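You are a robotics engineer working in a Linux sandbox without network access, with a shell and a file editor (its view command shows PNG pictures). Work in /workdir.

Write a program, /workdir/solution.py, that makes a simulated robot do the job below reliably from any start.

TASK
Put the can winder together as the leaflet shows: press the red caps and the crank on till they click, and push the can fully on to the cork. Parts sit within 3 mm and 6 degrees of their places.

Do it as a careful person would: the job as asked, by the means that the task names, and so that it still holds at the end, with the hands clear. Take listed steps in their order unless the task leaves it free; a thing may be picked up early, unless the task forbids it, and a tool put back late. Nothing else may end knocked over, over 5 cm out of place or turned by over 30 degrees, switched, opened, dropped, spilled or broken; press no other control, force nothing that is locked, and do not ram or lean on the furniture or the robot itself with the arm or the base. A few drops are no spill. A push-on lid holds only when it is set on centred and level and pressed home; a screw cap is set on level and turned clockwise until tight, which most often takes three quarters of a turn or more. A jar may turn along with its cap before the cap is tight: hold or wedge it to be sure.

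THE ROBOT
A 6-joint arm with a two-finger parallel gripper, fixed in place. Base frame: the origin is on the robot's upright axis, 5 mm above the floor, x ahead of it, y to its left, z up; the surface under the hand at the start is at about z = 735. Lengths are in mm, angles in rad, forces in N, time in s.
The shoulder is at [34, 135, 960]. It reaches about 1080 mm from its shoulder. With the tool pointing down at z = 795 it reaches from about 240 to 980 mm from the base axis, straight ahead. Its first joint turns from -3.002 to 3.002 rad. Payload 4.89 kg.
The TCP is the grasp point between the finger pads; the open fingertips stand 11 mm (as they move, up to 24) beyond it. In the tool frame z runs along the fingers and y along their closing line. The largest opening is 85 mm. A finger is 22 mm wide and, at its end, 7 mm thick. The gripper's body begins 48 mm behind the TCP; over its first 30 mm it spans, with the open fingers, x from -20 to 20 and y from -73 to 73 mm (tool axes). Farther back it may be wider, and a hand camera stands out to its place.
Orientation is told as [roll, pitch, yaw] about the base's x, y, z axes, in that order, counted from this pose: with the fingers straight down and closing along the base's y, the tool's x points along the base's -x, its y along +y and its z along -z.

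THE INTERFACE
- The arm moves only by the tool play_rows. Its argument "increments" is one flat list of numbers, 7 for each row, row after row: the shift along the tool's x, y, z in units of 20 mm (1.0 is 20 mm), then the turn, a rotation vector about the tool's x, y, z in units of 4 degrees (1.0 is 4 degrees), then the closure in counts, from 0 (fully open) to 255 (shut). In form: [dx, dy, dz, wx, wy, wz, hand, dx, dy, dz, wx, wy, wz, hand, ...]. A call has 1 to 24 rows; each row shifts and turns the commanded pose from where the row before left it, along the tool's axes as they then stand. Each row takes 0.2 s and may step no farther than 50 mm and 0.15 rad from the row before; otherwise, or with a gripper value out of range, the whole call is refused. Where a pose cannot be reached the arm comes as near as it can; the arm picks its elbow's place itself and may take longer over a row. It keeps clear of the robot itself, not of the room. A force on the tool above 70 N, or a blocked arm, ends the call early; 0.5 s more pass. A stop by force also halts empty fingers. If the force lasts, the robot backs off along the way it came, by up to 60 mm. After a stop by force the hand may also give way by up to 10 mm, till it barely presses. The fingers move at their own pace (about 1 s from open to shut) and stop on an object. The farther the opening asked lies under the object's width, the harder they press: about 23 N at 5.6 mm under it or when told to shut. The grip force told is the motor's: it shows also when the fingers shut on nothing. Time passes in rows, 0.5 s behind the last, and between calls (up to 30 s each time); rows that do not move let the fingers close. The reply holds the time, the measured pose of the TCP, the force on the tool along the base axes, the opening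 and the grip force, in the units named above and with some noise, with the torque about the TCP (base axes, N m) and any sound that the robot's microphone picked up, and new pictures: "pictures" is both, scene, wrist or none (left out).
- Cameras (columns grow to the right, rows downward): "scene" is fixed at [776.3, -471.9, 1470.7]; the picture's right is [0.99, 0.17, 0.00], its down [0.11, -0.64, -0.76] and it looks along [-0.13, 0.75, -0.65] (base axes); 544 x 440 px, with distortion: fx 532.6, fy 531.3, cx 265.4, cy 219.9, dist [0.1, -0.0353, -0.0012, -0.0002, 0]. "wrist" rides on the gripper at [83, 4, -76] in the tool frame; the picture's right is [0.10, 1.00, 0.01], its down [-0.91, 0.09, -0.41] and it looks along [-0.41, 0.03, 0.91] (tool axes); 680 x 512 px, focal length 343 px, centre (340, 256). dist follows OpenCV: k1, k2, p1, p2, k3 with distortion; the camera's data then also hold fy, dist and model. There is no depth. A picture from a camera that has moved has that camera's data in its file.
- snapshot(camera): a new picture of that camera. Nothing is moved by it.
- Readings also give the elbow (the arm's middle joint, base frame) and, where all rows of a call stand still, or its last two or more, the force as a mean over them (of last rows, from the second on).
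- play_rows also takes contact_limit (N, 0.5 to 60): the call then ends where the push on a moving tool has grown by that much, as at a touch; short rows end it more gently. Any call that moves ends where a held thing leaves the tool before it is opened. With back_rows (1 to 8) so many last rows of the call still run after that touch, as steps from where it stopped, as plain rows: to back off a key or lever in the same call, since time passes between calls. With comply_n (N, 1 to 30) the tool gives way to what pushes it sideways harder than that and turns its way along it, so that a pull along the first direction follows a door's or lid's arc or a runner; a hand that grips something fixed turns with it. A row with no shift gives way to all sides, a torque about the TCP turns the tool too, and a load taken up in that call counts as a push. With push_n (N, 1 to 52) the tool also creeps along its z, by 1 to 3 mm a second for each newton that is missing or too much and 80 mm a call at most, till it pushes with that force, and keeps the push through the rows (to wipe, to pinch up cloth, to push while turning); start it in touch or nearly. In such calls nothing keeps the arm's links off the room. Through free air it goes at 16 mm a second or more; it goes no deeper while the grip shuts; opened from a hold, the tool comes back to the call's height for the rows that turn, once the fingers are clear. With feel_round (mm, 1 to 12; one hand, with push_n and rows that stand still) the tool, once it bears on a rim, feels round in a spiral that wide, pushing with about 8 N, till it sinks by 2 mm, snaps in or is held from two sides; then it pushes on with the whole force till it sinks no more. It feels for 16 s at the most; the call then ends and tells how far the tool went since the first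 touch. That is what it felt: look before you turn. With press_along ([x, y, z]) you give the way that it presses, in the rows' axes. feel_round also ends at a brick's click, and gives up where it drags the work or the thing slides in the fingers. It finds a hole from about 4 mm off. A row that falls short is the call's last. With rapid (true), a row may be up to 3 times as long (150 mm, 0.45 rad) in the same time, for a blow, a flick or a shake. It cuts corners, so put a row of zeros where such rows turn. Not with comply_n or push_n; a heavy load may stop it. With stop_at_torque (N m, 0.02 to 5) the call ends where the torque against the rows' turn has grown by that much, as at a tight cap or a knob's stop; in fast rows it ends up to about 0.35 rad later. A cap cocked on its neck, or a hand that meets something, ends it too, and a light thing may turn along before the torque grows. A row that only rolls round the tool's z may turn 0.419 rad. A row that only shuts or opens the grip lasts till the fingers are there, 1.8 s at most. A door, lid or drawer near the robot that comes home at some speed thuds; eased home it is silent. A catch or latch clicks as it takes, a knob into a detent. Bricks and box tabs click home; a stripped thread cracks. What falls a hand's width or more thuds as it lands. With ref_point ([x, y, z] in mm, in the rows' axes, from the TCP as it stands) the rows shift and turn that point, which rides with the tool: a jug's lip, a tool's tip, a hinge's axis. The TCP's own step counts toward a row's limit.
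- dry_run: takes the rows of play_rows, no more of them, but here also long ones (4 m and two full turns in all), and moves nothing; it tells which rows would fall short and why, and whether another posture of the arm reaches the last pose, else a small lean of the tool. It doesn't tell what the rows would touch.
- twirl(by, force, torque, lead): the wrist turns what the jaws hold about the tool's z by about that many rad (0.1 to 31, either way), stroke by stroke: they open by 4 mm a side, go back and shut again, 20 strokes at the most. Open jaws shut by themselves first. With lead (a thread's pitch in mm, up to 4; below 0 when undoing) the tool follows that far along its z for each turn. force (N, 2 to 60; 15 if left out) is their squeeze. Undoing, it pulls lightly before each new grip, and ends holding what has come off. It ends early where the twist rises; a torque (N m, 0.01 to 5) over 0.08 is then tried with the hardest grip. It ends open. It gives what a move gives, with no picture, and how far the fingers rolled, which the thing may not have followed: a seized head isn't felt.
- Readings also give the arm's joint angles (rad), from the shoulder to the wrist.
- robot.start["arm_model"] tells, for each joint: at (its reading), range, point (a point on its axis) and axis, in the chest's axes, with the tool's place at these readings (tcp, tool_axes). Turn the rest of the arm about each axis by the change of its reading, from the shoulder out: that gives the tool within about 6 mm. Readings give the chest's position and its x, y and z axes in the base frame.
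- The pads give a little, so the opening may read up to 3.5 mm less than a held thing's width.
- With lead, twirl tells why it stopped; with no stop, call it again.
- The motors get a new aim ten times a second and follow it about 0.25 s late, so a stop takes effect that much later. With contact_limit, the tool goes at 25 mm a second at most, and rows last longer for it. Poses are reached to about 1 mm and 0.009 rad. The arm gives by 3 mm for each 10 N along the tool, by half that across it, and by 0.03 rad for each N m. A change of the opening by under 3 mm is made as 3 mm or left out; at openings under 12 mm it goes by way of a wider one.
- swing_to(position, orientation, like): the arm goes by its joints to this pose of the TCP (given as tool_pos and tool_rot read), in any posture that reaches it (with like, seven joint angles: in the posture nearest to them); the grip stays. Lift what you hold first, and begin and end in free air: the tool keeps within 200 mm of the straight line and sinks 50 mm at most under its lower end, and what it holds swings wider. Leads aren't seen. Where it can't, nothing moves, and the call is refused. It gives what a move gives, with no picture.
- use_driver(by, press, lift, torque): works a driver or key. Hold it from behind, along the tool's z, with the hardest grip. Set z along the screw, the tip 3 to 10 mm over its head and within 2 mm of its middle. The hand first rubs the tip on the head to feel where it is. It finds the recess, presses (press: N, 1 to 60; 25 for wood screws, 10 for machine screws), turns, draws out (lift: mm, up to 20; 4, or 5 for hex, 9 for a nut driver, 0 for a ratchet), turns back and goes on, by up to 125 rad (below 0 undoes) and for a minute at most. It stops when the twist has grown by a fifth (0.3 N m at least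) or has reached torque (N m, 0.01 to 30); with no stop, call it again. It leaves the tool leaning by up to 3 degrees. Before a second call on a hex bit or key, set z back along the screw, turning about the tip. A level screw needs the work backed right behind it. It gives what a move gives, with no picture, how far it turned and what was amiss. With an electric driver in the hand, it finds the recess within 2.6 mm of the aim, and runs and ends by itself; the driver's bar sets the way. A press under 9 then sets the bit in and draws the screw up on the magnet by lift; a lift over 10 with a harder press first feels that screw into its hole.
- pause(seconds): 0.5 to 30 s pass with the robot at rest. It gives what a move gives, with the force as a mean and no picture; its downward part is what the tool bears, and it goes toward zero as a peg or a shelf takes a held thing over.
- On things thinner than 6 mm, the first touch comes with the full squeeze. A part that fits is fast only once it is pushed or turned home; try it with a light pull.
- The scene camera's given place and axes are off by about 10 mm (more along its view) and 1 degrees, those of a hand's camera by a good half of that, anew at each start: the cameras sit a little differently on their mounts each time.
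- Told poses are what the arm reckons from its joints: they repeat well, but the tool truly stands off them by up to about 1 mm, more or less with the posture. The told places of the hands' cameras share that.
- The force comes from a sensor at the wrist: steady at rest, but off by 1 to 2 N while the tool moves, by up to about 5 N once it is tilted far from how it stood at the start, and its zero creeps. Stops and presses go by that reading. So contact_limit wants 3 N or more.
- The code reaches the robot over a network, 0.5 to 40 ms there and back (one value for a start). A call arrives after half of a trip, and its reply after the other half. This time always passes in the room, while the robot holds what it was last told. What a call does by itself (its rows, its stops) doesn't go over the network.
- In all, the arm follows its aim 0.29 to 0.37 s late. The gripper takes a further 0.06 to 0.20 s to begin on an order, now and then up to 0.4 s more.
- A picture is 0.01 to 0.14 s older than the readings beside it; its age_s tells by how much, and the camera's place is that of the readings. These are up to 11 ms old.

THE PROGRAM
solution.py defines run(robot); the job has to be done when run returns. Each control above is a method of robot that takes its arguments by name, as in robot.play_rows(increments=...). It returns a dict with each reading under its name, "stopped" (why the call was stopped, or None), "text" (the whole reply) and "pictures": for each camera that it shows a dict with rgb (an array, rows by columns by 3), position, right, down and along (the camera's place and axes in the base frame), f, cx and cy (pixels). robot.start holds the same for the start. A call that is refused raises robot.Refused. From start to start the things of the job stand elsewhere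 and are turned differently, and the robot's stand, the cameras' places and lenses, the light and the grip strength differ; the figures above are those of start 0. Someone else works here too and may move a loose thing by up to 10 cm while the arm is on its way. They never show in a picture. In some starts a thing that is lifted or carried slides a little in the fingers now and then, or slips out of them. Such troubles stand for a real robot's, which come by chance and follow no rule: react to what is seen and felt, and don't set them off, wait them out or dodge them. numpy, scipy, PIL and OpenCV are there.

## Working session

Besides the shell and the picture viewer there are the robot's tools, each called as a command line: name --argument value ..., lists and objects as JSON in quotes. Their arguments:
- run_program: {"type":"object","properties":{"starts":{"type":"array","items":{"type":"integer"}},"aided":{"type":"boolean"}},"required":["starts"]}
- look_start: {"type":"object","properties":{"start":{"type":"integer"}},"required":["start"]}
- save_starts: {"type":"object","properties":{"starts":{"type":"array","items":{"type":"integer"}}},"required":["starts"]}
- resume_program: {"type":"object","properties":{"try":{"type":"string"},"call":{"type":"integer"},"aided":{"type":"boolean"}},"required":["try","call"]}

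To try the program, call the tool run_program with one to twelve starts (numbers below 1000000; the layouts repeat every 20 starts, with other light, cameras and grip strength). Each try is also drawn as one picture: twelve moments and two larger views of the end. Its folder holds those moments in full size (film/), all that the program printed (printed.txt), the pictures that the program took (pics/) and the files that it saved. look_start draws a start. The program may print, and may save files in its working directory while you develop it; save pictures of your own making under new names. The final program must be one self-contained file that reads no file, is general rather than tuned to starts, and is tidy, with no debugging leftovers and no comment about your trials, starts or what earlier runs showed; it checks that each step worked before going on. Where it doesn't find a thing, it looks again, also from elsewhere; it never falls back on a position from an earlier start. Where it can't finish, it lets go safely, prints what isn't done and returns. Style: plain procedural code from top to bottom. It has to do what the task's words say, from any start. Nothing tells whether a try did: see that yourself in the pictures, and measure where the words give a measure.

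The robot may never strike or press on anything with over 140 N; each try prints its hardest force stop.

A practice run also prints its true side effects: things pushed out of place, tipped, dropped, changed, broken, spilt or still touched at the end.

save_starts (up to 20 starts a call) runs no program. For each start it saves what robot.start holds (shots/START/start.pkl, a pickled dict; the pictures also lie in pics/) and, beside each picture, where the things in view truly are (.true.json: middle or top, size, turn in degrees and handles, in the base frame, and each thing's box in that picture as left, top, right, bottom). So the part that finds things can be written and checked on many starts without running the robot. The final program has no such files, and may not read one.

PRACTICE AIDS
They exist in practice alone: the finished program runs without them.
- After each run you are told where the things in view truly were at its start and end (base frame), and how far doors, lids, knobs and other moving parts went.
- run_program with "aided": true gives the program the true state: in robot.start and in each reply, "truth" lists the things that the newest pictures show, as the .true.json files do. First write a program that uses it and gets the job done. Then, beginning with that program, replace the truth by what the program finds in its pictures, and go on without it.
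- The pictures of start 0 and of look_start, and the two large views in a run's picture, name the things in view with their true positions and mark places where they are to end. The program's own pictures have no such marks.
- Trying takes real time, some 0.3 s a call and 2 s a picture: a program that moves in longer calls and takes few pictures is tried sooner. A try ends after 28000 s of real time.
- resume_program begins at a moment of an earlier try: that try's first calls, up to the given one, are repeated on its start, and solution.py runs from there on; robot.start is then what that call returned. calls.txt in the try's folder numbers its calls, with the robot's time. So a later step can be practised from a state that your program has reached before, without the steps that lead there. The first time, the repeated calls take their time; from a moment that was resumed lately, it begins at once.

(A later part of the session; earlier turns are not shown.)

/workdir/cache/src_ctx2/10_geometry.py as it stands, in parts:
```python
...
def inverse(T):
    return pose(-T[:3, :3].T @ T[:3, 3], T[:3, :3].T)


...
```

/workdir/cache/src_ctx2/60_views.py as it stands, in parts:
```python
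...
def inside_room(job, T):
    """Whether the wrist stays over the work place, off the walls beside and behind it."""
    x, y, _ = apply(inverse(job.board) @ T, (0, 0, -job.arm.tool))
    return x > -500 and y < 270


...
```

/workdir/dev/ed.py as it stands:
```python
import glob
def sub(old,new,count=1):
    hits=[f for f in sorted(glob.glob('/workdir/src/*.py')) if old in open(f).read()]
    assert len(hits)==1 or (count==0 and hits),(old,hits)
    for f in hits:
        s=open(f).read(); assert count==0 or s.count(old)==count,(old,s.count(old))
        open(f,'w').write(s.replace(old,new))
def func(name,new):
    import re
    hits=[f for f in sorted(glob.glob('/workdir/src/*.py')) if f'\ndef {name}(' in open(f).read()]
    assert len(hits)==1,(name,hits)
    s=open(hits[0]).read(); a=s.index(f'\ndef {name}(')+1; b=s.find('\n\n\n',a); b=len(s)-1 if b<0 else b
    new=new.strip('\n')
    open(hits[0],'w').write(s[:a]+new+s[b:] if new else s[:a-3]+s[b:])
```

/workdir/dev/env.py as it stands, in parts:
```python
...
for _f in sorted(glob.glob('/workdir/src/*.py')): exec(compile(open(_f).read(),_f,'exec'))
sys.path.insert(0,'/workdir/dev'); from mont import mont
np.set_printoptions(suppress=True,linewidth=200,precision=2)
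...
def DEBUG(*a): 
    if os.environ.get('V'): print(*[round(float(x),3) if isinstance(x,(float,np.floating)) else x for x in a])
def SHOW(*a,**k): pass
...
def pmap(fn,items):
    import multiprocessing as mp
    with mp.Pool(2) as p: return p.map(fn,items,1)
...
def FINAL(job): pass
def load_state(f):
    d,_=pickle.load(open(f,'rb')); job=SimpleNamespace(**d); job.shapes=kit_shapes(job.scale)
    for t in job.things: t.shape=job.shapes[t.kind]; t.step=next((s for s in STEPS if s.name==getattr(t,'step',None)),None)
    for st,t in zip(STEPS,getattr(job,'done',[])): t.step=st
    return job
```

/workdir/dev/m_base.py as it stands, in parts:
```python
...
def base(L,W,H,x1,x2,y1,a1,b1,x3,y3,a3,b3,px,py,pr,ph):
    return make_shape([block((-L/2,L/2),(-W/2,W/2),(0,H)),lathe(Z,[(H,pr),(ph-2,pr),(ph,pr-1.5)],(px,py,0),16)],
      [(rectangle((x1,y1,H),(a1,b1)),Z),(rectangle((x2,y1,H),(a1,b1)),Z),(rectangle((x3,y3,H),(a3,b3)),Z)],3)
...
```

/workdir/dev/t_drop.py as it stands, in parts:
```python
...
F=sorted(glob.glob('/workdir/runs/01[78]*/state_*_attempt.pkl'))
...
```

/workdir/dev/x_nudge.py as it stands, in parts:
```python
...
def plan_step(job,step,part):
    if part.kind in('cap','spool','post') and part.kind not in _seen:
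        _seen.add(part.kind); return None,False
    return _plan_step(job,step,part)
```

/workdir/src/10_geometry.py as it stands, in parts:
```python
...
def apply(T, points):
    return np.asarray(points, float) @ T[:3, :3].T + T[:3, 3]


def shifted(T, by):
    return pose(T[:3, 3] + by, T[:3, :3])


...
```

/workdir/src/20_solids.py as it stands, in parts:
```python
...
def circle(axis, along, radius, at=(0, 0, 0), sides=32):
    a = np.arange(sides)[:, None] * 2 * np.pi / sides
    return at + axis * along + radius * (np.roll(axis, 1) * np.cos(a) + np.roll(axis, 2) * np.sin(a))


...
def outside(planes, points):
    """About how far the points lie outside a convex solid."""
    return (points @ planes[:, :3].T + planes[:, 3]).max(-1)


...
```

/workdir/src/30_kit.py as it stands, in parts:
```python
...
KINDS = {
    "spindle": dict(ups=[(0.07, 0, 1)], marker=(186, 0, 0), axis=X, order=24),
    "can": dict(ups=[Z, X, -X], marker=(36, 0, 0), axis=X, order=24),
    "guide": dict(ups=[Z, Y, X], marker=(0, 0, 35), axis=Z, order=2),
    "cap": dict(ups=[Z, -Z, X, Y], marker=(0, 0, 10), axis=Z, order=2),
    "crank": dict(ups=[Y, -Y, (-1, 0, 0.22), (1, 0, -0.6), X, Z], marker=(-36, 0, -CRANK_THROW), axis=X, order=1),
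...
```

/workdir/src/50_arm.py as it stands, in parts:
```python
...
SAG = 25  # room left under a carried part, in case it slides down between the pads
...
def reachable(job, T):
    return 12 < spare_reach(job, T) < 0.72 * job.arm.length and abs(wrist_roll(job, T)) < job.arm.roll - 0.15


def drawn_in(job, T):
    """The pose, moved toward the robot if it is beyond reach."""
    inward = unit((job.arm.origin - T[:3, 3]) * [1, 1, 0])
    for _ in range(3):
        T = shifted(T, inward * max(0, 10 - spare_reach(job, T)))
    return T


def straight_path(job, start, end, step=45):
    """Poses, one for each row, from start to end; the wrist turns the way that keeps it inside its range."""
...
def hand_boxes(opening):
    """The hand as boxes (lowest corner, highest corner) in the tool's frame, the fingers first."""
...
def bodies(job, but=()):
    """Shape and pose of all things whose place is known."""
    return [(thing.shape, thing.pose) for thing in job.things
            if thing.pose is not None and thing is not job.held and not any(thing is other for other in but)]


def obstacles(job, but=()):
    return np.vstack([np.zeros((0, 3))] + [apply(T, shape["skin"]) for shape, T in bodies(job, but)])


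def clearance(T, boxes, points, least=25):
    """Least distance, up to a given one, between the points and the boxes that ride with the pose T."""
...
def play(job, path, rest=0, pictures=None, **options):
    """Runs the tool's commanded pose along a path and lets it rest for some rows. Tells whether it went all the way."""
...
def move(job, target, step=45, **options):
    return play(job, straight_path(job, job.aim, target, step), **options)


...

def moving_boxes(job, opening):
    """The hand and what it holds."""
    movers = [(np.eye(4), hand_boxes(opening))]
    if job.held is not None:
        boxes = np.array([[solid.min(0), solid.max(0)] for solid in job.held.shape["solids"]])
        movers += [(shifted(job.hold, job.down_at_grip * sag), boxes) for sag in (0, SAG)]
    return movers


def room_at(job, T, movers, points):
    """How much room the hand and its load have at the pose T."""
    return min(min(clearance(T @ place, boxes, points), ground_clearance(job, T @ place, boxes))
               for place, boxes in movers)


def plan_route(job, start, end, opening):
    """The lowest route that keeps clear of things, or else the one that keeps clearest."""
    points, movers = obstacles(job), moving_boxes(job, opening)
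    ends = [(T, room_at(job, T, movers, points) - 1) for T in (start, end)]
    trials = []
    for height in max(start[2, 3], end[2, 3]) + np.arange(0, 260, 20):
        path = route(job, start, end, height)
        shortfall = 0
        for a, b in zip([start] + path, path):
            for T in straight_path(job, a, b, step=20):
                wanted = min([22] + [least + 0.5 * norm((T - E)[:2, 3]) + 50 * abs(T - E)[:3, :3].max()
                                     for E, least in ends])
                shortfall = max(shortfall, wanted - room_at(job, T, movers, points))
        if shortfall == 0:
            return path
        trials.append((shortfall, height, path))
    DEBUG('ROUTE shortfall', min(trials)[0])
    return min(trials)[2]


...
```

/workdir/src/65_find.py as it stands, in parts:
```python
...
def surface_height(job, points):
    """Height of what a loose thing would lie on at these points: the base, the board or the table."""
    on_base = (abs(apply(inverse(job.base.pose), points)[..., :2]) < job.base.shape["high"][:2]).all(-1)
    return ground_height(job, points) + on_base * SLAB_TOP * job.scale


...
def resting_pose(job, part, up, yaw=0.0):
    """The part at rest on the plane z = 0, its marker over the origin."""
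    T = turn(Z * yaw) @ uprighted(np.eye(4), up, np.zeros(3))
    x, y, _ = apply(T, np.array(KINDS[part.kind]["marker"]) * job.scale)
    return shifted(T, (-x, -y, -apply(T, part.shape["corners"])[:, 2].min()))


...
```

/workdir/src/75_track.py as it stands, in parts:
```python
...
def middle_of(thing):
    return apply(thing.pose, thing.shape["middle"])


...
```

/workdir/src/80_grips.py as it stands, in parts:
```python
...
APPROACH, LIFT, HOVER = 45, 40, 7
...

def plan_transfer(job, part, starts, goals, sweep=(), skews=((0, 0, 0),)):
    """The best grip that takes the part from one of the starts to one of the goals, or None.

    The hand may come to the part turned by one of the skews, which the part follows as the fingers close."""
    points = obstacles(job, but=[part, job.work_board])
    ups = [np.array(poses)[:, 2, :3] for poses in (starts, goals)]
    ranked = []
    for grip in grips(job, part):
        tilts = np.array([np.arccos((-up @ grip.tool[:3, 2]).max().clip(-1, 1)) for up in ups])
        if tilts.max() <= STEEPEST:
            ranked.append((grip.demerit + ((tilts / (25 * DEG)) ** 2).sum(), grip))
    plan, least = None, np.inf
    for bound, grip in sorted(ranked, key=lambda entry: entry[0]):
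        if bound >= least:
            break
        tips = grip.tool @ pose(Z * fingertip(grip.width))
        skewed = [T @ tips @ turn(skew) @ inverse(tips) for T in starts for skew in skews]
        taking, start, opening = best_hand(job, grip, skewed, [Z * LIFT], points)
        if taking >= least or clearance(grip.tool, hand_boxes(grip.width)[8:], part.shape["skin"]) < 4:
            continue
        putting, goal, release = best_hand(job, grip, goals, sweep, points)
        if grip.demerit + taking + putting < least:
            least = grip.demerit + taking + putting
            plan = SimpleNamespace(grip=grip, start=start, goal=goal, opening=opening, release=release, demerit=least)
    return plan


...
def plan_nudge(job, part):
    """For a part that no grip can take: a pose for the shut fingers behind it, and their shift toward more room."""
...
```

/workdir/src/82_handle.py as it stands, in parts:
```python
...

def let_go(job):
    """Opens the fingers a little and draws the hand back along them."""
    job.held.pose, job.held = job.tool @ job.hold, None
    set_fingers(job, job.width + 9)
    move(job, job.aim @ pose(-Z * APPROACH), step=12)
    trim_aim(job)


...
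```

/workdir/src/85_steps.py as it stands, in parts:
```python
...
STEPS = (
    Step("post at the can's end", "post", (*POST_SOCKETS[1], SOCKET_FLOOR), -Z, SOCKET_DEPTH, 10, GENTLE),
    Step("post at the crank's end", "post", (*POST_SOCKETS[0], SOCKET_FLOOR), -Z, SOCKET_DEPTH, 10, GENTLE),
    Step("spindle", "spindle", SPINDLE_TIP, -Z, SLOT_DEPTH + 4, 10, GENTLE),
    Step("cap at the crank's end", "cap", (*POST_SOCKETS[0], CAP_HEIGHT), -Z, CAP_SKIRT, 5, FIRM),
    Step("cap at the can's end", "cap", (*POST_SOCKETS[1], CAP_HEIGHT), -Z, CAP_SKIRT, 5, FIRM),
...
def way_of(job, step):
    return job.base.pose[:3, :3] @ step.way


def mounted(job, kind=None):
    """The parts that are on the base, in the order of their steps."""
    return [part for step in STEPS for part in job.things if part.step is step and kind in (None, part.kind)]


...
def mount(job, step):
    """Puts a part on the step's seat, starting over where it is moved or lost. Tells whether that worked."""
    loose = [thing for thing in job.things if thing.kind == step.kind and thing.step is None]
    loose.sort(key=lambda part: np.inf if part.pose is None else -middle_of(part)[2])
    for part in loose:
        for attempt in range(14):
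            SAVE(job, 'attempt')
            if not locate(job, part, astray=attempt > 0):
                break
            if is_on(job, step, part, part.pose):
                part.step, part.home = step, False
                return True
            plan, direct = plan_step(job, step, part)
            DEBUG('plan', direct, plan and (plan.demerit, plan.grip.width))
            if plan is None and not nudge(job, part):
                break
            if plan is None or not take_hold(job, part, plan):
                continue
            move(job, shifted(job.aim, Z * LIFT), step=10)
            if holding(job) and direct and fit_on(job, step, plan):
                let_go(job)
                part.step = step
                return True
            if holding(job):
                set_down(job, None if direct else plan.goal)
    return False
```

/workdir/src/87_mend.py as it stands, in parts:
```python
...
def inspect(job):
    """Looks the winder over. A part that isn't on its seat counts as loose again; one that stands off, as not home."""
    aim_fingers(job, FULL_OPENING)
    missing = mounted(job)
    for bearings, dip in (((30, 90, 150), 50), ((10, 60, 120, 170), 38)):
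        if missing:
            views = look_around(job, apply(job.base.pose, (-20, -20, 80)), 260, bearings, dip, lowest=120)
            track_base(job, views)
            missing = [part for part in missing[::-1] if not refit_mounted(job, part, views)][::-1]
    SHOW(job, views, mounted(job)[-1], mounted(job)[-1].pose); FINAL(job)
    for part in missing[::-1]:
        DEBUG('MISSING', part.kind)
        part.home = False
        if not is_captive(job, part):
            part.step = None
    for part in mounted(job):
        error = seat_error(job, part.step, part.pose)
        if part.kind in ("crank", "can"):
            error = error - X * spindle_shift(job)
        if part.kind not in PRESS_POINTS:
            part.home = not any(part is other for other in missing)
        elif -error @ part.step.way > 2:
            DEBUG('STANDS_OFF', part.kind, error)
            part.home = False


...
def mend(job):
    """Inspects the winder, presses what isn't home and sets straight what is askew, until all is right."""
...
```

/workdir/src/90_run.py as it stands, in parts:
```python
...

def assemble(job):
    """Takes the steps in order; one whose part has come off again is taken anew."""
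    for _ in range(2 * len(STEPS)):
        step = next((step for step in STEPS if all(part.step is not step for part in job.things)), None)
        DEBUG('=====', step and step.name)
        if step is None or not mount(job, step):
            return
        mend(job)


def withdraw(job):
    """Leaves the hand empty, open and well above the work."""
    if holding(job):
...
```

View /workdir/view/a.png

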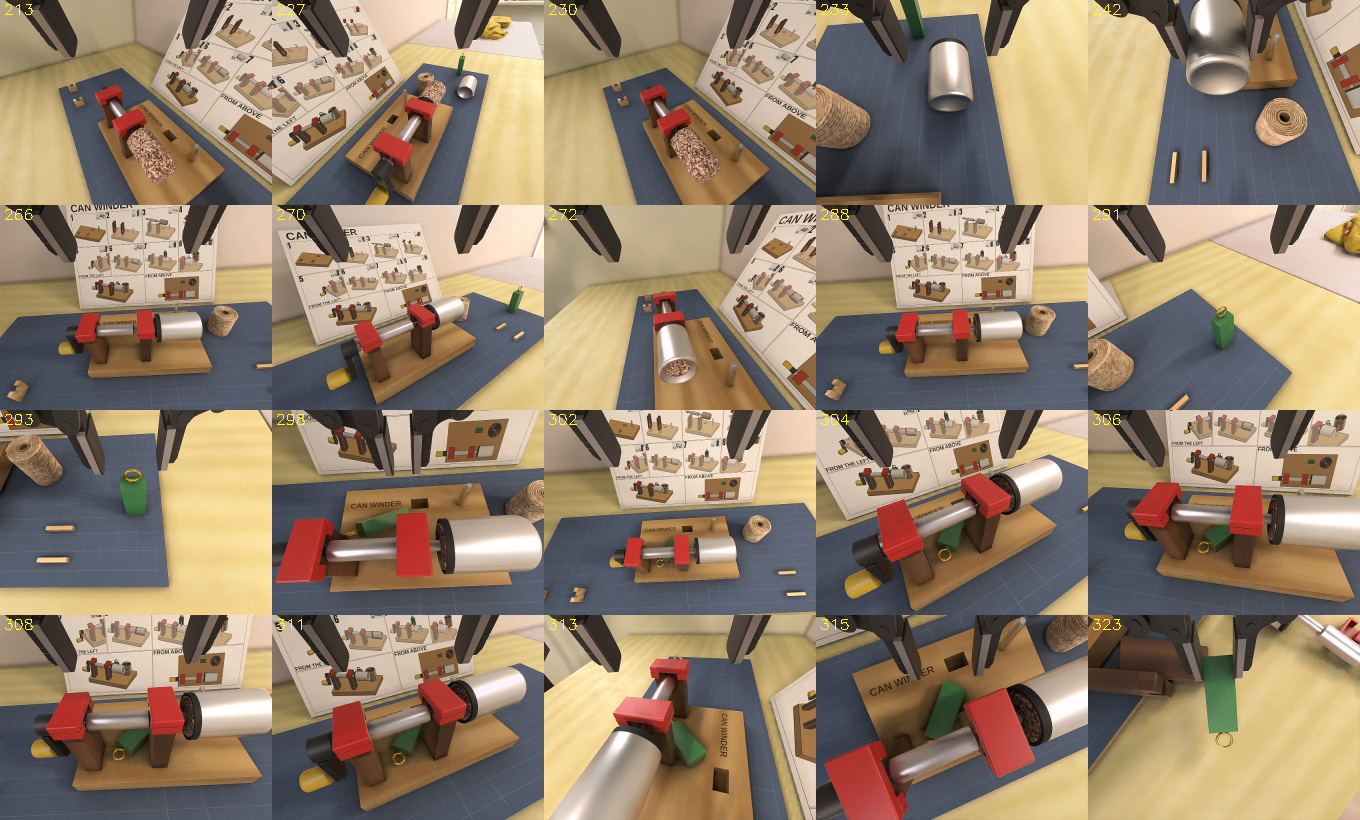

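```bash
cd /workdir && cat > /tmp/e1.py <<'E'
import sys; sys.path.insert(0,'/workdir/dev')
from ed import *
func('route','''
def path_through(job, corners, step=45):
    legs = [(a, b) for a, b in zip(corners, corners[1:]) if not np.allclose(a, b, atol=1e-3)]
    return [T for a, b in legs for T in straight_path(job, a, b, step)]
''')
func('moving_boxes','''
def part_boxes(part):
    return np.array([[solid.min(0), solid.max(0)] for solid in part.shape["solids"]])


def moving_boxes(job, opening, sags=(0, SAG)):
    """The hand and what it holds."""
    movers = [(np.eye(4), hand_boxes(opening))]
    if job.held is not None:
        movers += [(shifted(job.hold, job.down_at_grip * sag), part_boxes(job.held)) for sag in sags]
    return movers
''')
func('plan_route','''
def intrusions(T, movers, points):
    """How deep each point near the hand and its load is inside a zone of 6 mm round them."""
    depths = []
    for place, boxes in movers:
        local = apply(inverse(T @ place), points)
        local = local[((local > boxes[:, 0].min(0) - 6) & (local < boxes[:, 1].max(0) + 6)).all(1), None]
        depths.append(np.minimum(local - boxes[:, 0], boxes[:, 1] - local).min(2).max(1) + 6)
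    return np.concatenate(depths).clip(0)


def way_out(job, T, movers, points):
    """The pose beside T, or T itself, from which the hand and its load can rise without catching under anything.

    Also tells whether that way is really clear."""
    def trial(shift, limit):
        aside = shifted(T, shift)
        shifts = [*np.linspace(0, shift, int(norm(shift) / 10) + 1), *(shift + np.outer(range(10, 220, 10), Z))]
        cost, deepest = 2 * norm(shift), []
        if shift.any() and not (reachable(job, aside) and inside_room(job, aside)):
            cost = np.inf
        for by in itertools.takewhile(lambda _: cost < limit, shifts):
            depths = intrusions(shifted(T, by), movers, points)
            cost += (depths ** 2).sum()
            deepest.append(depths.max(initial=0))
        return cost, aside, deepest

    best = trial(np.zeros(3), np.inf)
    for length, way in itertools.product((20, 45, 75, 110), circle(Z, 0, 1, sides=24)):
        best = min(best, trial(way * length, best[0]), key=lambda outcome: outcome[0])
    _, aside, deepest = best
    if norm(aside - T) or max(deepest) > max(6, deepest[0] + 1): DEBUG('WAYOUT', best[0], (aside - T)[:3, 3], deepest[0], max(deepest))  # DEBUG
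    return aside, max(deepest) <= max(7, deepest[0] + 1)


def plan_route(job, start, end, opening):
    """The lowest route, up, across and down, that keeps clear of things, or else the one that keeps clearest."""
    points, movers = obstacles(job), moving_boxes(job, opening)
    feet = [way_out(job, T, moving_boxes(job, opening, [0]), points)[0] for T in (start, end)]
    rooms = [room_at(job, T, movers, points) - 1 for T in feet]
    trials = []
    for height in max(start[2, 3], end[2, 3]) + np.arange(0, 260, 20):
        corners = [feet[0], *(drawn_in(job, shifted(T, Z * (height - T[2, 3]))) for T in feet), feet[1]]
        shortfall = 0
        for T in path_through(job, corners, step=20):
            wanted = min([22] + [least + 0.5 * norm((T - foot)[:2, 3]) + 50 * abs(T - foot)[:3, :3].max()
                                 for foot, least in zip(feet, rooms)])
            shortfall = max(shortfall, wanted - room_at(job, T, movers, points))
        trials.append((shortfall, height, corners))
        if shortfall == 0:
            break
    if min(trials)[0]: DEBUG('ROUTE shortfall', min(trials)[0], min(room_at(job, T, movers[:2], points) for T in path_through(job, min(trials)[2], 10)))  # DEBUG
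    return path_through(job, [start, *min(trials)[2], end])
''')
sub('''def let_go(job):''','''def lift(job):
    """Raises the part just taken, drawing it out first if something is over it."""
    raised = shifted(job.aim, Z * HOVER)
    aside, _ = way_out(job, raised, moving_boxes(job, job.width, [0]), obstacles(job))
    play(job, path_through(job, [job.aim, raised, aside, shifted(aside, Z * (LIFT - HOVER))], step=10))


def let_go(job):''')
sub('''            move(job, shifted(job.aim, Z * LIFT), step=10)
''','''            lift(job)
''')
sub('''        if grip.demerit + taking + putting < least:
            least = grip.demerit + taking + putting
            plan = SimpleNamespace(grip=grip, start=start, goal=goal, opening=opening, release=release, demerit=least)
''','''        if grip.demerit + taking + putting < least and can_lift(job, part, grip, start, points):
            least = grip.demerit + taking + putting
            plan = SimpleNamespace(grip=grip, start=start, goal=goal, opening=opening, release=release, demerit=least)
''')
sub('''def plan_transfer(''','''def can_lift(job, part, grip, T, points):
    """Whether the part, gripped so at the pose T, can be taken away without catching on anything."""
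    movers = [(np.eye(4), hand_boxes(grip.width)), (inverse(grip.tool), part_boxes(part))]
    return way_out(job, shifted(T @ grip.tool, Z * HOVER), movers, points)[1]


def plan_transfer(''')
func('assemble','''
def assemble(job):
    """Takes the steps in order; one that fails, or whose part has come off again, is taken anew."""
    failures = 0
    for _ in range(2 * len(STEPS)):
        step = next((step for step in STEPS if all(part.step is not step for part in job.things)), None)
        DEBUG('=====', step and step.name)
        if step is None or failures == 2:
            return
        failures += not mount(job, step)
        mend(job)
''')
sub('''    SHOW(job, views, mounted(job)[-1], mounted(job)[-1].pose); FINAL(job)''','''    mounted(job) and SHOW(job, views, mounted(job)[-1], mounted(job)[-1].pose); FINAL(job)  # DEBUG''')
E
python3 /tmp/e1.py; cat > dev/t_out.py <<'E'
from env import *
# parts dropped on or beside the base: is the carried part's real path free of everything else?
from t_drop import F
def case(seed):
    rng=np.random.default_rng(seed)
    while True:
        job=load_state(F[rng.integers(len(F))]); job.held=None
        step=next((s for s in STEPS if all(t.step is not s for t in job.things)),None)
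        P=[t for t in job.things if step and t.kind==step.kind and not t.step and t.pose is not None]
        if P and step.kind in('cap','crank','can','guide','spool') and (step.kind!='cap' or rng.random()<.5): break
    p=P[0]
    while True:
        c=apply(job.base.pose,(rng.uniform(-190,110),rng.normal(-30,35),0)); c[2]=surface_height(job,c)
        ups=KINDS[p.kind]['ups']; w={'guide':[0,6,3],'crank':[3,3,3,2,1,.2],'cap':[3,3,1,.2],'can':[8,1,1]}.get(p.kind,[1]*len(ups)); k=rng.choice(len(ups),p=np.array(w)/sum(w))
        T=resting_pose(job,p,ups[k],rng.uniform(0,7)); T=shifted(T,c-apply(T,p.shape['middle'])*[1,1,0]); pts=apply(T,p.shape['skin'])+Z*0.3
        if not any((outside(pl,apply(inverse(B),pts))<0).any() for sh,B in bodies(job,but=[p]) for pl in sh['planes']): break
    p.pose=T; return job,step,p,k
def one(seed):
    job,step,p,k=case(seed); t0=time.time(); plan,direct=plan_step(job,step,p)
    r=f"{seed} {p.kind} up{k} {apply(inverse(job.base.pose),middle_of(p)).round()} {time.time()-t0:.0f}s"
    if not plan: print(r,'NONE',plan_nudge(job,p) is not None,flush=True); return
    job.held,job.hold,job.width=p,inverse(plan.grip.tool),plan.grip.width; job.aim=plan.start@plan.grip.tool; job.down_at_grip=-job.aim[2,:3]
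    raised=shifted(job.aim,Z*HOVER); aside,_=way_out(job,raised,moving_boxes(job,job.width,[0]),obstacles(job)); top=shifted(aside,Z*(LIFT-HOVER))
    end=shifted(plan.goal@plan.grip.tool,Z*57 if not direct else Z*SAG-way_of(job,step)*(step.stretch+19))
    path=path_through(job,[raised,aside,top]+plan_route(job,top,end,job.width),5)
    pts=np.vstack([apply(T@job.hold,p.shape['skin']) for T in path])
    gap=min(outside(pl,apply(inverse(B),pts)).min() for sh,B in bodies(job) for pl in sh['planes'])
    hand=min(clearance(T,hand_boxes(job.width),obstacles(job)) for T in path)
    print(r,'aside %.0f gap %.1f hand %.1f'%(norm(aside-raised),gap,hand),'BAD' if gap<0 or hand==0 else '',flush=True)
if __name__=='__main__': pmap(one,range(int(sys.argv[1]),int(sys.argv[2])))
E
cd dev; timeout 560 python3 t_out.py 0 60 > /tmp/out.txt 2>&1; wc -l /tmp/out.txt; grep -vE "aside 0 " /tmp/out.txt | cut -c1-100; grep -c BAD /tmp/out.txt
```

```text
60 /tmp/out.txt
1 crank up4 [ 95. -18.  52.] 10s aside 20 gap 7.0 hand 16.1 
2 crank up3 [-159.   -1.   15.] 11s aside 20 gap 7.8 hand 19.6 
3 crank up0 [ 50. -50.  41.] 20s aside 75 gap 5.4 hand 5.7 
0 can up0 [ 91. -52.  55.] 48s aside 110 gap -5.8 hand 4.8 BAD
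7 can up0 [ 79. -40.  51.] 3s aside 45 gap -3.6 hand 9.7 BAD
10 guide up1 [ 97. -56.  38.] 5s aside 45 gap 6.9 hand 14.4 
9 cap up0 [ 68. -21.  37.] 18s aside 45 gap 6.2 hand 5.8 
12 guide up1 [94. -4. 36.] 3s aside 20 gap 7.1 hand 8.4 
16 spool up0 [-61.   6.  55.] 2s aside 20 gap 6.9 hand 8.4 
13 guide up1 [67.  4. 39.] 9s aside 20 gap 3.6 hand 7.5 
18 spool up1 [ 94. -12.  55.] 28s NONE True
22 guide up2 [106.   3.  43.] 3s aside 20 gap 6.9 hand 9.1 
23 cap up0 [   6. -104.    8.] 4s aside 20 gap 3.1 hand 7.0 
21 spool up0 [-41. -12.  58.] 84s NONE True
28 can up0 [ 73. -71.  55.] 53s aside 45 gap -4.9 hand 4.0 BAD
31 cap up0 [105. -51.  36.] 2s aside 20 gap 7.1 hand 9.4 
33 spool up0 [-184.  -11.   30.] 0s aside 20 gap 4.8 hand 10.4 
34 cap up2 [ 80. -23.  40.] 5s aside 20 gap 6.8 hand 2.2 
35 cap up0 [91. -4. 36.] 11s aside 20 gap 4.1 hand 7.8 
32 spool up1 [-52. -52.  56.] 27s NONE True
38 cap up1 [61. 23. 37.] 8s aside 20 gap 3.7 hand 7.1 
42 guide up2 [-58.  -4.  43.] 5s aside 45 gap 6.9 hand 15.5 
44 cap up0 [-68.  10.  36.] 5s aside 20 gap 7.2 hand 8.7 
46 cap up1 [ 74. -12.  36.] 7s aside 45 gap 6.9 hand 6.4 
47 cap up0 [-159.  -79.    8.] 1s aside 20 gap 7.0 hand 8.7 
48 guide up1 [23.  9. 36.] 4s aside 20 gap 7.0 hand 9.9 
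49 crank up1 [ 78. -31.  39.] 1s aside 45 gap 6.7 hand 1.8 
45 crank up3 [-31. -25.  42.] 22s NONE True
52 guide up1 [101. -23.  36.] 5s aside 45 gap 7.1 hand 7.4 
53 crank up4 [26.  1. 55.] 14s aside 45 gap -1.8 hand 14.3 BAD
50 spool up1 [60. -7. 55.] 33s NONE True
58 crank up0 [-148.   -4.   11.] 1s aside 20 gap 3.5 hand 5.6 
59 can up2 [102.  46.  62.] 4s aside 20 gap 6.9 hand 20.0 
55 spool up1 [-43. -14.  52.] 28s NONE True
4
```

```bash
cd /workdir && ls && ls src dev && wc -l src/*.py && cat dev/final.sh dev/build.sh
```

```text
__pycache__
cache
dev
pics
runs
shots
solution.py
src
start0
view
dev:
at.py
ba.py
brief.py
build.sh
ed.py
env.py
final.sh
final_v1.py
lg.sh
lib0.py
lib1.py
m_base.py
m_parts.py
m_parts2.py
model.py
mont.py
mot0.py
pics.py
survey.py
t.py
t_board.py
t_cal.py
t_col.py
t_drop.py
t_find.py
t_hold.py
t_hold0.py
t_hold2.py
t_nudge.py
t_out.py
t_plan.py
x_collect.py
x_debug.py
x_exp1.py
x_exp2.py
x_exp3.py
x_exp4.py
x_nudge.py

src:
00_head.py
10_geometry.py
20_solids.py
30_kit.py
40_fit.py
50_arm.py
60_views.py
65_find.py
70_survey.py
75_track.py
80_grips.py
82_handle.py
85_steps.py
87_mend.py
90_run.py
   15 src/00_head.py
   47 src/10_geometry.py
   68 src/20_solids.py
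   69 src/30_kit.py
  188 src/40_fit.py
  270 src/50_arm.py
   79 src/60_views.py
  229 src/65_find.py
  120 src/70_survey.py
  137 src/75_track.py
  179 src/80_grips.py
  136 src/82_handle.py
  160 src/85_steps.py
  137 src/87_mend.py
   70 src/90_run.py
 1904 total
#!/bin/bash
cd /workdir; cat src/*.py | grep -vE '^\s*(DEBUG|SHOW|SAVE|TRUTH|FINAL)\(|# DEBUG' > solution.py; python3 -m py_compile solution.py; grep -nE 'DEBUG|SHOW|SAVE|FINAL|truth' solution.py; wc -l solution.py; awk 'length>120{n++}END{print n+0,"long lines"}' solution.py; python3 -m pyflakes solution.py 2>/dev/null
#!/bin/bash
# build.sh [extra files]: solution.py = src/* + extras
cd /workdir; cat src/*.py "$@" > solution.py; python3 -m py_compile solution.py
```

```bash
cd /workdir && cat src/00_head.py src/10_geometry.py src/20_solids.py src/30_kit.py
```

```text
"""Puts the can winder together in the leaflet's order: posts, spindle, caps, crank, can, guide, spool.

Everything is found by fitting solid models to the hand camera's pictures. Lengths are in mm.
"""

import itertools
from collections import namedtuple
from types import SimpleNamespace

import cv2
import numpy as np
from numpy.linalg import inv as inverse, norm
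from scipy.optimize import least_squares
from scipy.spatial import ConvexHull, KDTree
from scipy.spatial.transform import Rotation


# ---------------------------------------------------------------- geometry

X, Y, Z = np.eye(3)
DEG = np.pi / 180


def unit(v):
    return v / (norm(v, axis=-1, keepdims=True) + 1e-12)


def pose(position=(0, 0, 0), axes=None):
    T = np.eye(4)
    T[:3, 3] = position
    if axes is not None:
        T[:3, :3] = axes
    return T


def turn(rotvec):
    return pose(axes=cv2.Rodrigues(np.asarray(rotvec, float))[0])


def apply(T, points):
    return np.asarray(points, float) @ T[:3, :3].T + T[:3, 3]


def shifted(T, by):
    return pose(T[:3, 3] + by, T[:3, :3])


def rotvec_of(T):
    return Rotation.from_matrix(T[:3, :3]).as_rotvec()


def angle_between(a, b):
    return np.arccos(np.clip(unit(a) @ unit(b), -1, 1))


def heading(v):
    return np.arctan2(v[1], v[0])


def grid(xs, ys):
    x, y = np.meshgrid(xs, ys)
    return np.dstack([x, y, np.zeros(x.shape)])


# ---------------------------------------------------------------- shapes
# A shape is a union of convex solids, plus curves that show on their faces.


def block(xs, ys, zs):
    return np.array(list(itertools.product(xs, ys, zs)), float)


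def bevelled(xs, ys, zs, bevel):
    spans = np.sort([xs, ys, zs])
    return np.vstack([block(*(spans + np.outer(1 - axis, (bevel, -bevel)))) for axis in (X, Y, Z)])


def circle(axis, along, radius, at=(0, 0, 0), sides=32):
    a = np.arange(sides)[:, None] * 2 * np.pi / sides
    return at + axis * along + radius * (np.roll(axis, 1) * np.cos(a) + np.roll(axis, 2) * np.sin(a))


def lathe(axis, profile, at=(0, 0, 0), sides=32):
    return np.vstack([circle(axis, along, radius, at, sides) for along, radius in profile])


def rectangle(centre, size):
    return centre + np.array([[-1, -1, 0], [1, -1, 0], [1, 1, 0], [-1, 1, 0]]) * [*size, 0] / 2


def outside(planes, points):
    """About how far the points lie outside a convex solid."""
    return (points @ planes[:, :3].T + planes[:, 3]).max(-1)


def make_shape(solids, curves=(), spacing=2.0):
    """Gives a shape's face planes, points along its edges and points all over its skin."""
    hulls = [ConvexHull(corners) for corners in solids]
    planes = [np.unique(hull.equations.round(6), axis=0) for hull in hulls]
    edges, skin = [], []
    for k, hull in enumerate(hulls):
        normals = hull.equations[:, :3]
        for i, triangle in enumerate(hull.simplices):
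            corners = hull.points[triangle]
            n = int(np.ptp(corners, axis=0).max() / spacing) + 1
            skin.append(np.array([[a, b, n - a - b] for a in range(n + 1) for b in range(n + 1 - a)]) @ corners / n)
            for opposite, j in enumerate(hull.neighbors[i]):
                if i < j and normals[i] @ normals[j] < 0.9999:
                    a, b = np.delete(corners, opposite, axis=0)
                    edges.append((a, b, normals[i], normals[j], normals[i] @ normals[j] < 0.5, k))
    for loop, normal in curves:
        for a, b in zip(loop, np.roll(loop, 1, axis=0)):
            facing = unit((a + b) / 2 - loop.mean(0)) if normal is None else normal
            edges.append((a, b, facing, facing, True, None))
    samples = []
    for a, b, first, second, sharp, owner in edges:
        length = norm(b - a)
        n = max(1, round(length / spacing))
        points = a + (np.arange(n)[:, None] + 0.5) / n * (b - a)
        for k, solid in enumerate(planes):
            if owner not in (k, None):
                points = points[outside(solid, points) > 0.05]
        samples += [[*p, *unit(b - a), *first, *second, sharp, min(1, length / n / spacing)] for p in points]
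    samples, skin = np.array(samples), np.vstack(skin)
    skin = skin[np.unique(np.round(skin / (2.5 * spacing)), axis=0, return_index=True)[1]]
    corners = np.vstack(solids)
    low, high = corners.min(0), corners.max(0)
    return dict(solids=solids, planes=planes, corners=corners, low=low, high=high, middle=(low + high) / 2,
                radius=norm(high - low) / 2, skin=skin, points=samples[:, :3], tangents=samples[:, 3:6],
                first=samples[:, 6:9], second=samples[:, 9:12], sharp=samples[:, 12] > 0, weights=samples[:, 13])


# ---------------------------------------------------------------- the kit
# Nominal sizes; the kit at hand is measured and they are scaled to it. The base's frame has x along the
# spindle toward the can and z = 0 on the work board. A part's frame is parallel to it once the part is mounted.

SLAB_TOP, SOCKET_FLOOR, BOARD_THICKNESS = 30, 12, 9
POST_SOCKETS, GUIDE_SOCKET, SPOOL_PIN = ((-95, -40), (-5, -40)), (10, 46), (75, 42)
POST_HEIGHT, SLOT_FLOOR, SHAFT_RADIUS, CAP_SKIRT, CAP_TOP, PIN_TOP = 107.5, 87.7, 5, 9.9, 16.9, 80.5
COLLAR_FACE, SLEEVE_MIDDLE, SLEEVE_RADIUS, CORK_START, CORK_END = 17.7, 82, 9.9, 152.2, 221.8
CAN_MOUTH, CRANK_THROW = 153.9, 45
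BASE_ON_BOARD, SPINDLE_CRADLE, CAN_CRADLE = (10, 10, 0), (-376.5, -90.5, 25), (249, -85, 25)


def kit_shapes(scale):
    knob = (0, 0, -CRANK_THROW)
    prongs = [np.vstack([block((-10, 10), (k * 5.4, k * 22), (SLOT_FLOOR, POST_HEIGHT - 2.7)),
                         block((-8.5, 8.5), (k * 6.9, k * 20.5), (POST_HEIGHT,))]) for k in (-1, 1)]
    walls = [block(xs, (k * inner, k * 25.4), (0, CAP_SKIRT)) for k in (-1, 1)
             for xs, inner in (((-13.4, -10.4), 12.8), ((-10.4, 10.4), 22.4), ((10.4, 13.4), 12.8))]
    sockets = [rectangle((*at, SLAB_TOP), (20.7, 44.7)) for at in POST_SOCKETS]
    sockets.append(rectangle((*GUIDE_SOCKET, SLAB_TOP), (28.6, 18.7)))
    forks = [block((x - 4, x + 4), ys, (-25, top)) + SPINDLE_CRADLE
             for x in (37, 133) for ys, top in (((-17, -5.5), 4), ((-5.5, 5.5), -5.5), ((5.5, 17), 4))]
    rails = [block((-20, 20), (k * 17, k * 25), (-25, -18)) + CAN_CRADLE for k in (-1, 1)]
    designs = {
        "base": ([block((-120, 120), (-80, 80), (6.2, SLAB_TOP)),
                  lathe(Z, [(SLAB_TOP, 5), (PIN_TOP - 2, 5), (PIN_TOP, 3.5)], (*SPOOL_PIN, 0), 16)],
                 [(loop, Z) for loop in sockets], 3),
        "board": ([block((-400, 400), (-140, 140), (-BOARD_THICKNESS, 0))], [], 8),
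        "cradles": (forks + rails, [], 2),
        "post": ([np.vstack([block((-7.5, 7.5), (-19.5, 19.5), (0,)), block((-10, 10), (-22, 22), (3, SLOT_FLOOR))])]
                 + prongs, [], 2),
        "spindle": ([lathe(X, [(0, 3.5), (1.5, SHAFT_RADIUS), (CORK_START, SHAFT_RADIUS)], sides=16),
                     lathe(X, [(COLLAR_FACE, 8.8), (22.3, 8.8)], sides=20),
                     lathe(X, [(49, 8.4), (50.5, SLEEVE_RADIUS), (113.5, SLEEVE_RADIUS), (115, 8.4)], sides=20),
                     lathe(X, [(CORK_START, 19.5), (154.2, 21.5), (215.3, 21.5), (CORK_END, 17.3)])], [], 2),
        "cap": ([bevelled((-13.4, 13.4), (-25.4, 25.4), (CAP_SKIRT, CAP_TOP), 0.7),
                 block((-9, 9), (-4.6, 4.6), (4, CAP_SKIRT))] + walls, [(rectangle(Z * CAP_TOP, (25.6, 49.4)), Z)], 2),
        "crank": ([lathe(X, [(0, 12), (-19.5, 12)], sides=24),
                   np.vstack([block((-10, -19.2), (-11.6, 11.6), (-7,)),
                              lathe(X, [(-10, 11.6), (-19.2, 11.6)], knob, 24)]),
                   lathe(X, [(-19.2, 8.3), (-25.2, 12.1), (-48.6, 12.1), (-51.2, 9.3)], knob, 24)],
                  [(circle(X, 0, 5.8, sides=16), X), (circle(X, -19.5, 5.8, sides=16), -X)], 2),
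        "can": ([lathe(X, [(0, 25), (69.3, 25), (72, 23.2)])],
                [(circle(X, 6.5, 25.05), None), (circle(X, 0, 21.8), -X)], 2),
        "guide": ([np.vstack([block((-11.5, 11.5), (-6.4, 6.4), (0,)), block((-13.8, 13.8), (-8.7, 8.7), (3, 69.7))]),
                   lathe(Y, [(-1, 8.8), (0, 9.4), (1, 8.8)], (0, 0, 81.8), 20)], [], 2),
        "spool": ([lathe(Z, [(0, 25.4), (0.6, 26), (59, 26), (59.6, 25.4)])],
                  [(circle(Z, 59.6, 6, sides=16), Z), (circle(Z, 0, 6, sides=16), -Z)], 2),
    }
    shapes = {name: make_shape([s * scale for s in solids], [(c * scale, n) for c, n in curves], spacing)
              for name, (solids, curves, spacing) in designs.items()}
    sheet = np.vstack([block((-210, 210), (0, 1), (0,)), block((-210, 210), (147, 148), (265,))])
    shapes["leaflet"] = make_shape([sheet], spacing=5)
    return shapes


# For each kind of part: the directions that point up when it rests (the likeliest first), the middle of
# the piece whose colour gives it away, and the axis and order of its symmetry.
KINDS = {
    "spindle": dict(ups=[(0.07, 0, 1)], marker=(186, 0, 0), axis=X, order=24),
    "can": dict(ups=[Z, X, -X], marker=(36, 0, 0), axis=X, order=24),
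    "guide": dict(ups=[Z, Y, X], marker=(0, 0, 35), axis=Z, order=2),
    "cap": dict(ups=[Z, -Z, X, Y], marker=(0, 0, 10), axis=Z, order=2),
    "crank": dict(ups=[Y, -Y, (-1, 0, 0.22), (1, 0, -0.6), X, Z], marker=(-36, 0, -CRANK_THROW), axis=X, order=1),
    "spool": dict(ups=[Z, X], marker=(0, 0, 30), axis=Z, order=24),
    "post": dict(ups=[Z, X, Y, -Z], marker=(0, 0, 50), axis=Z, order=2),
}
```

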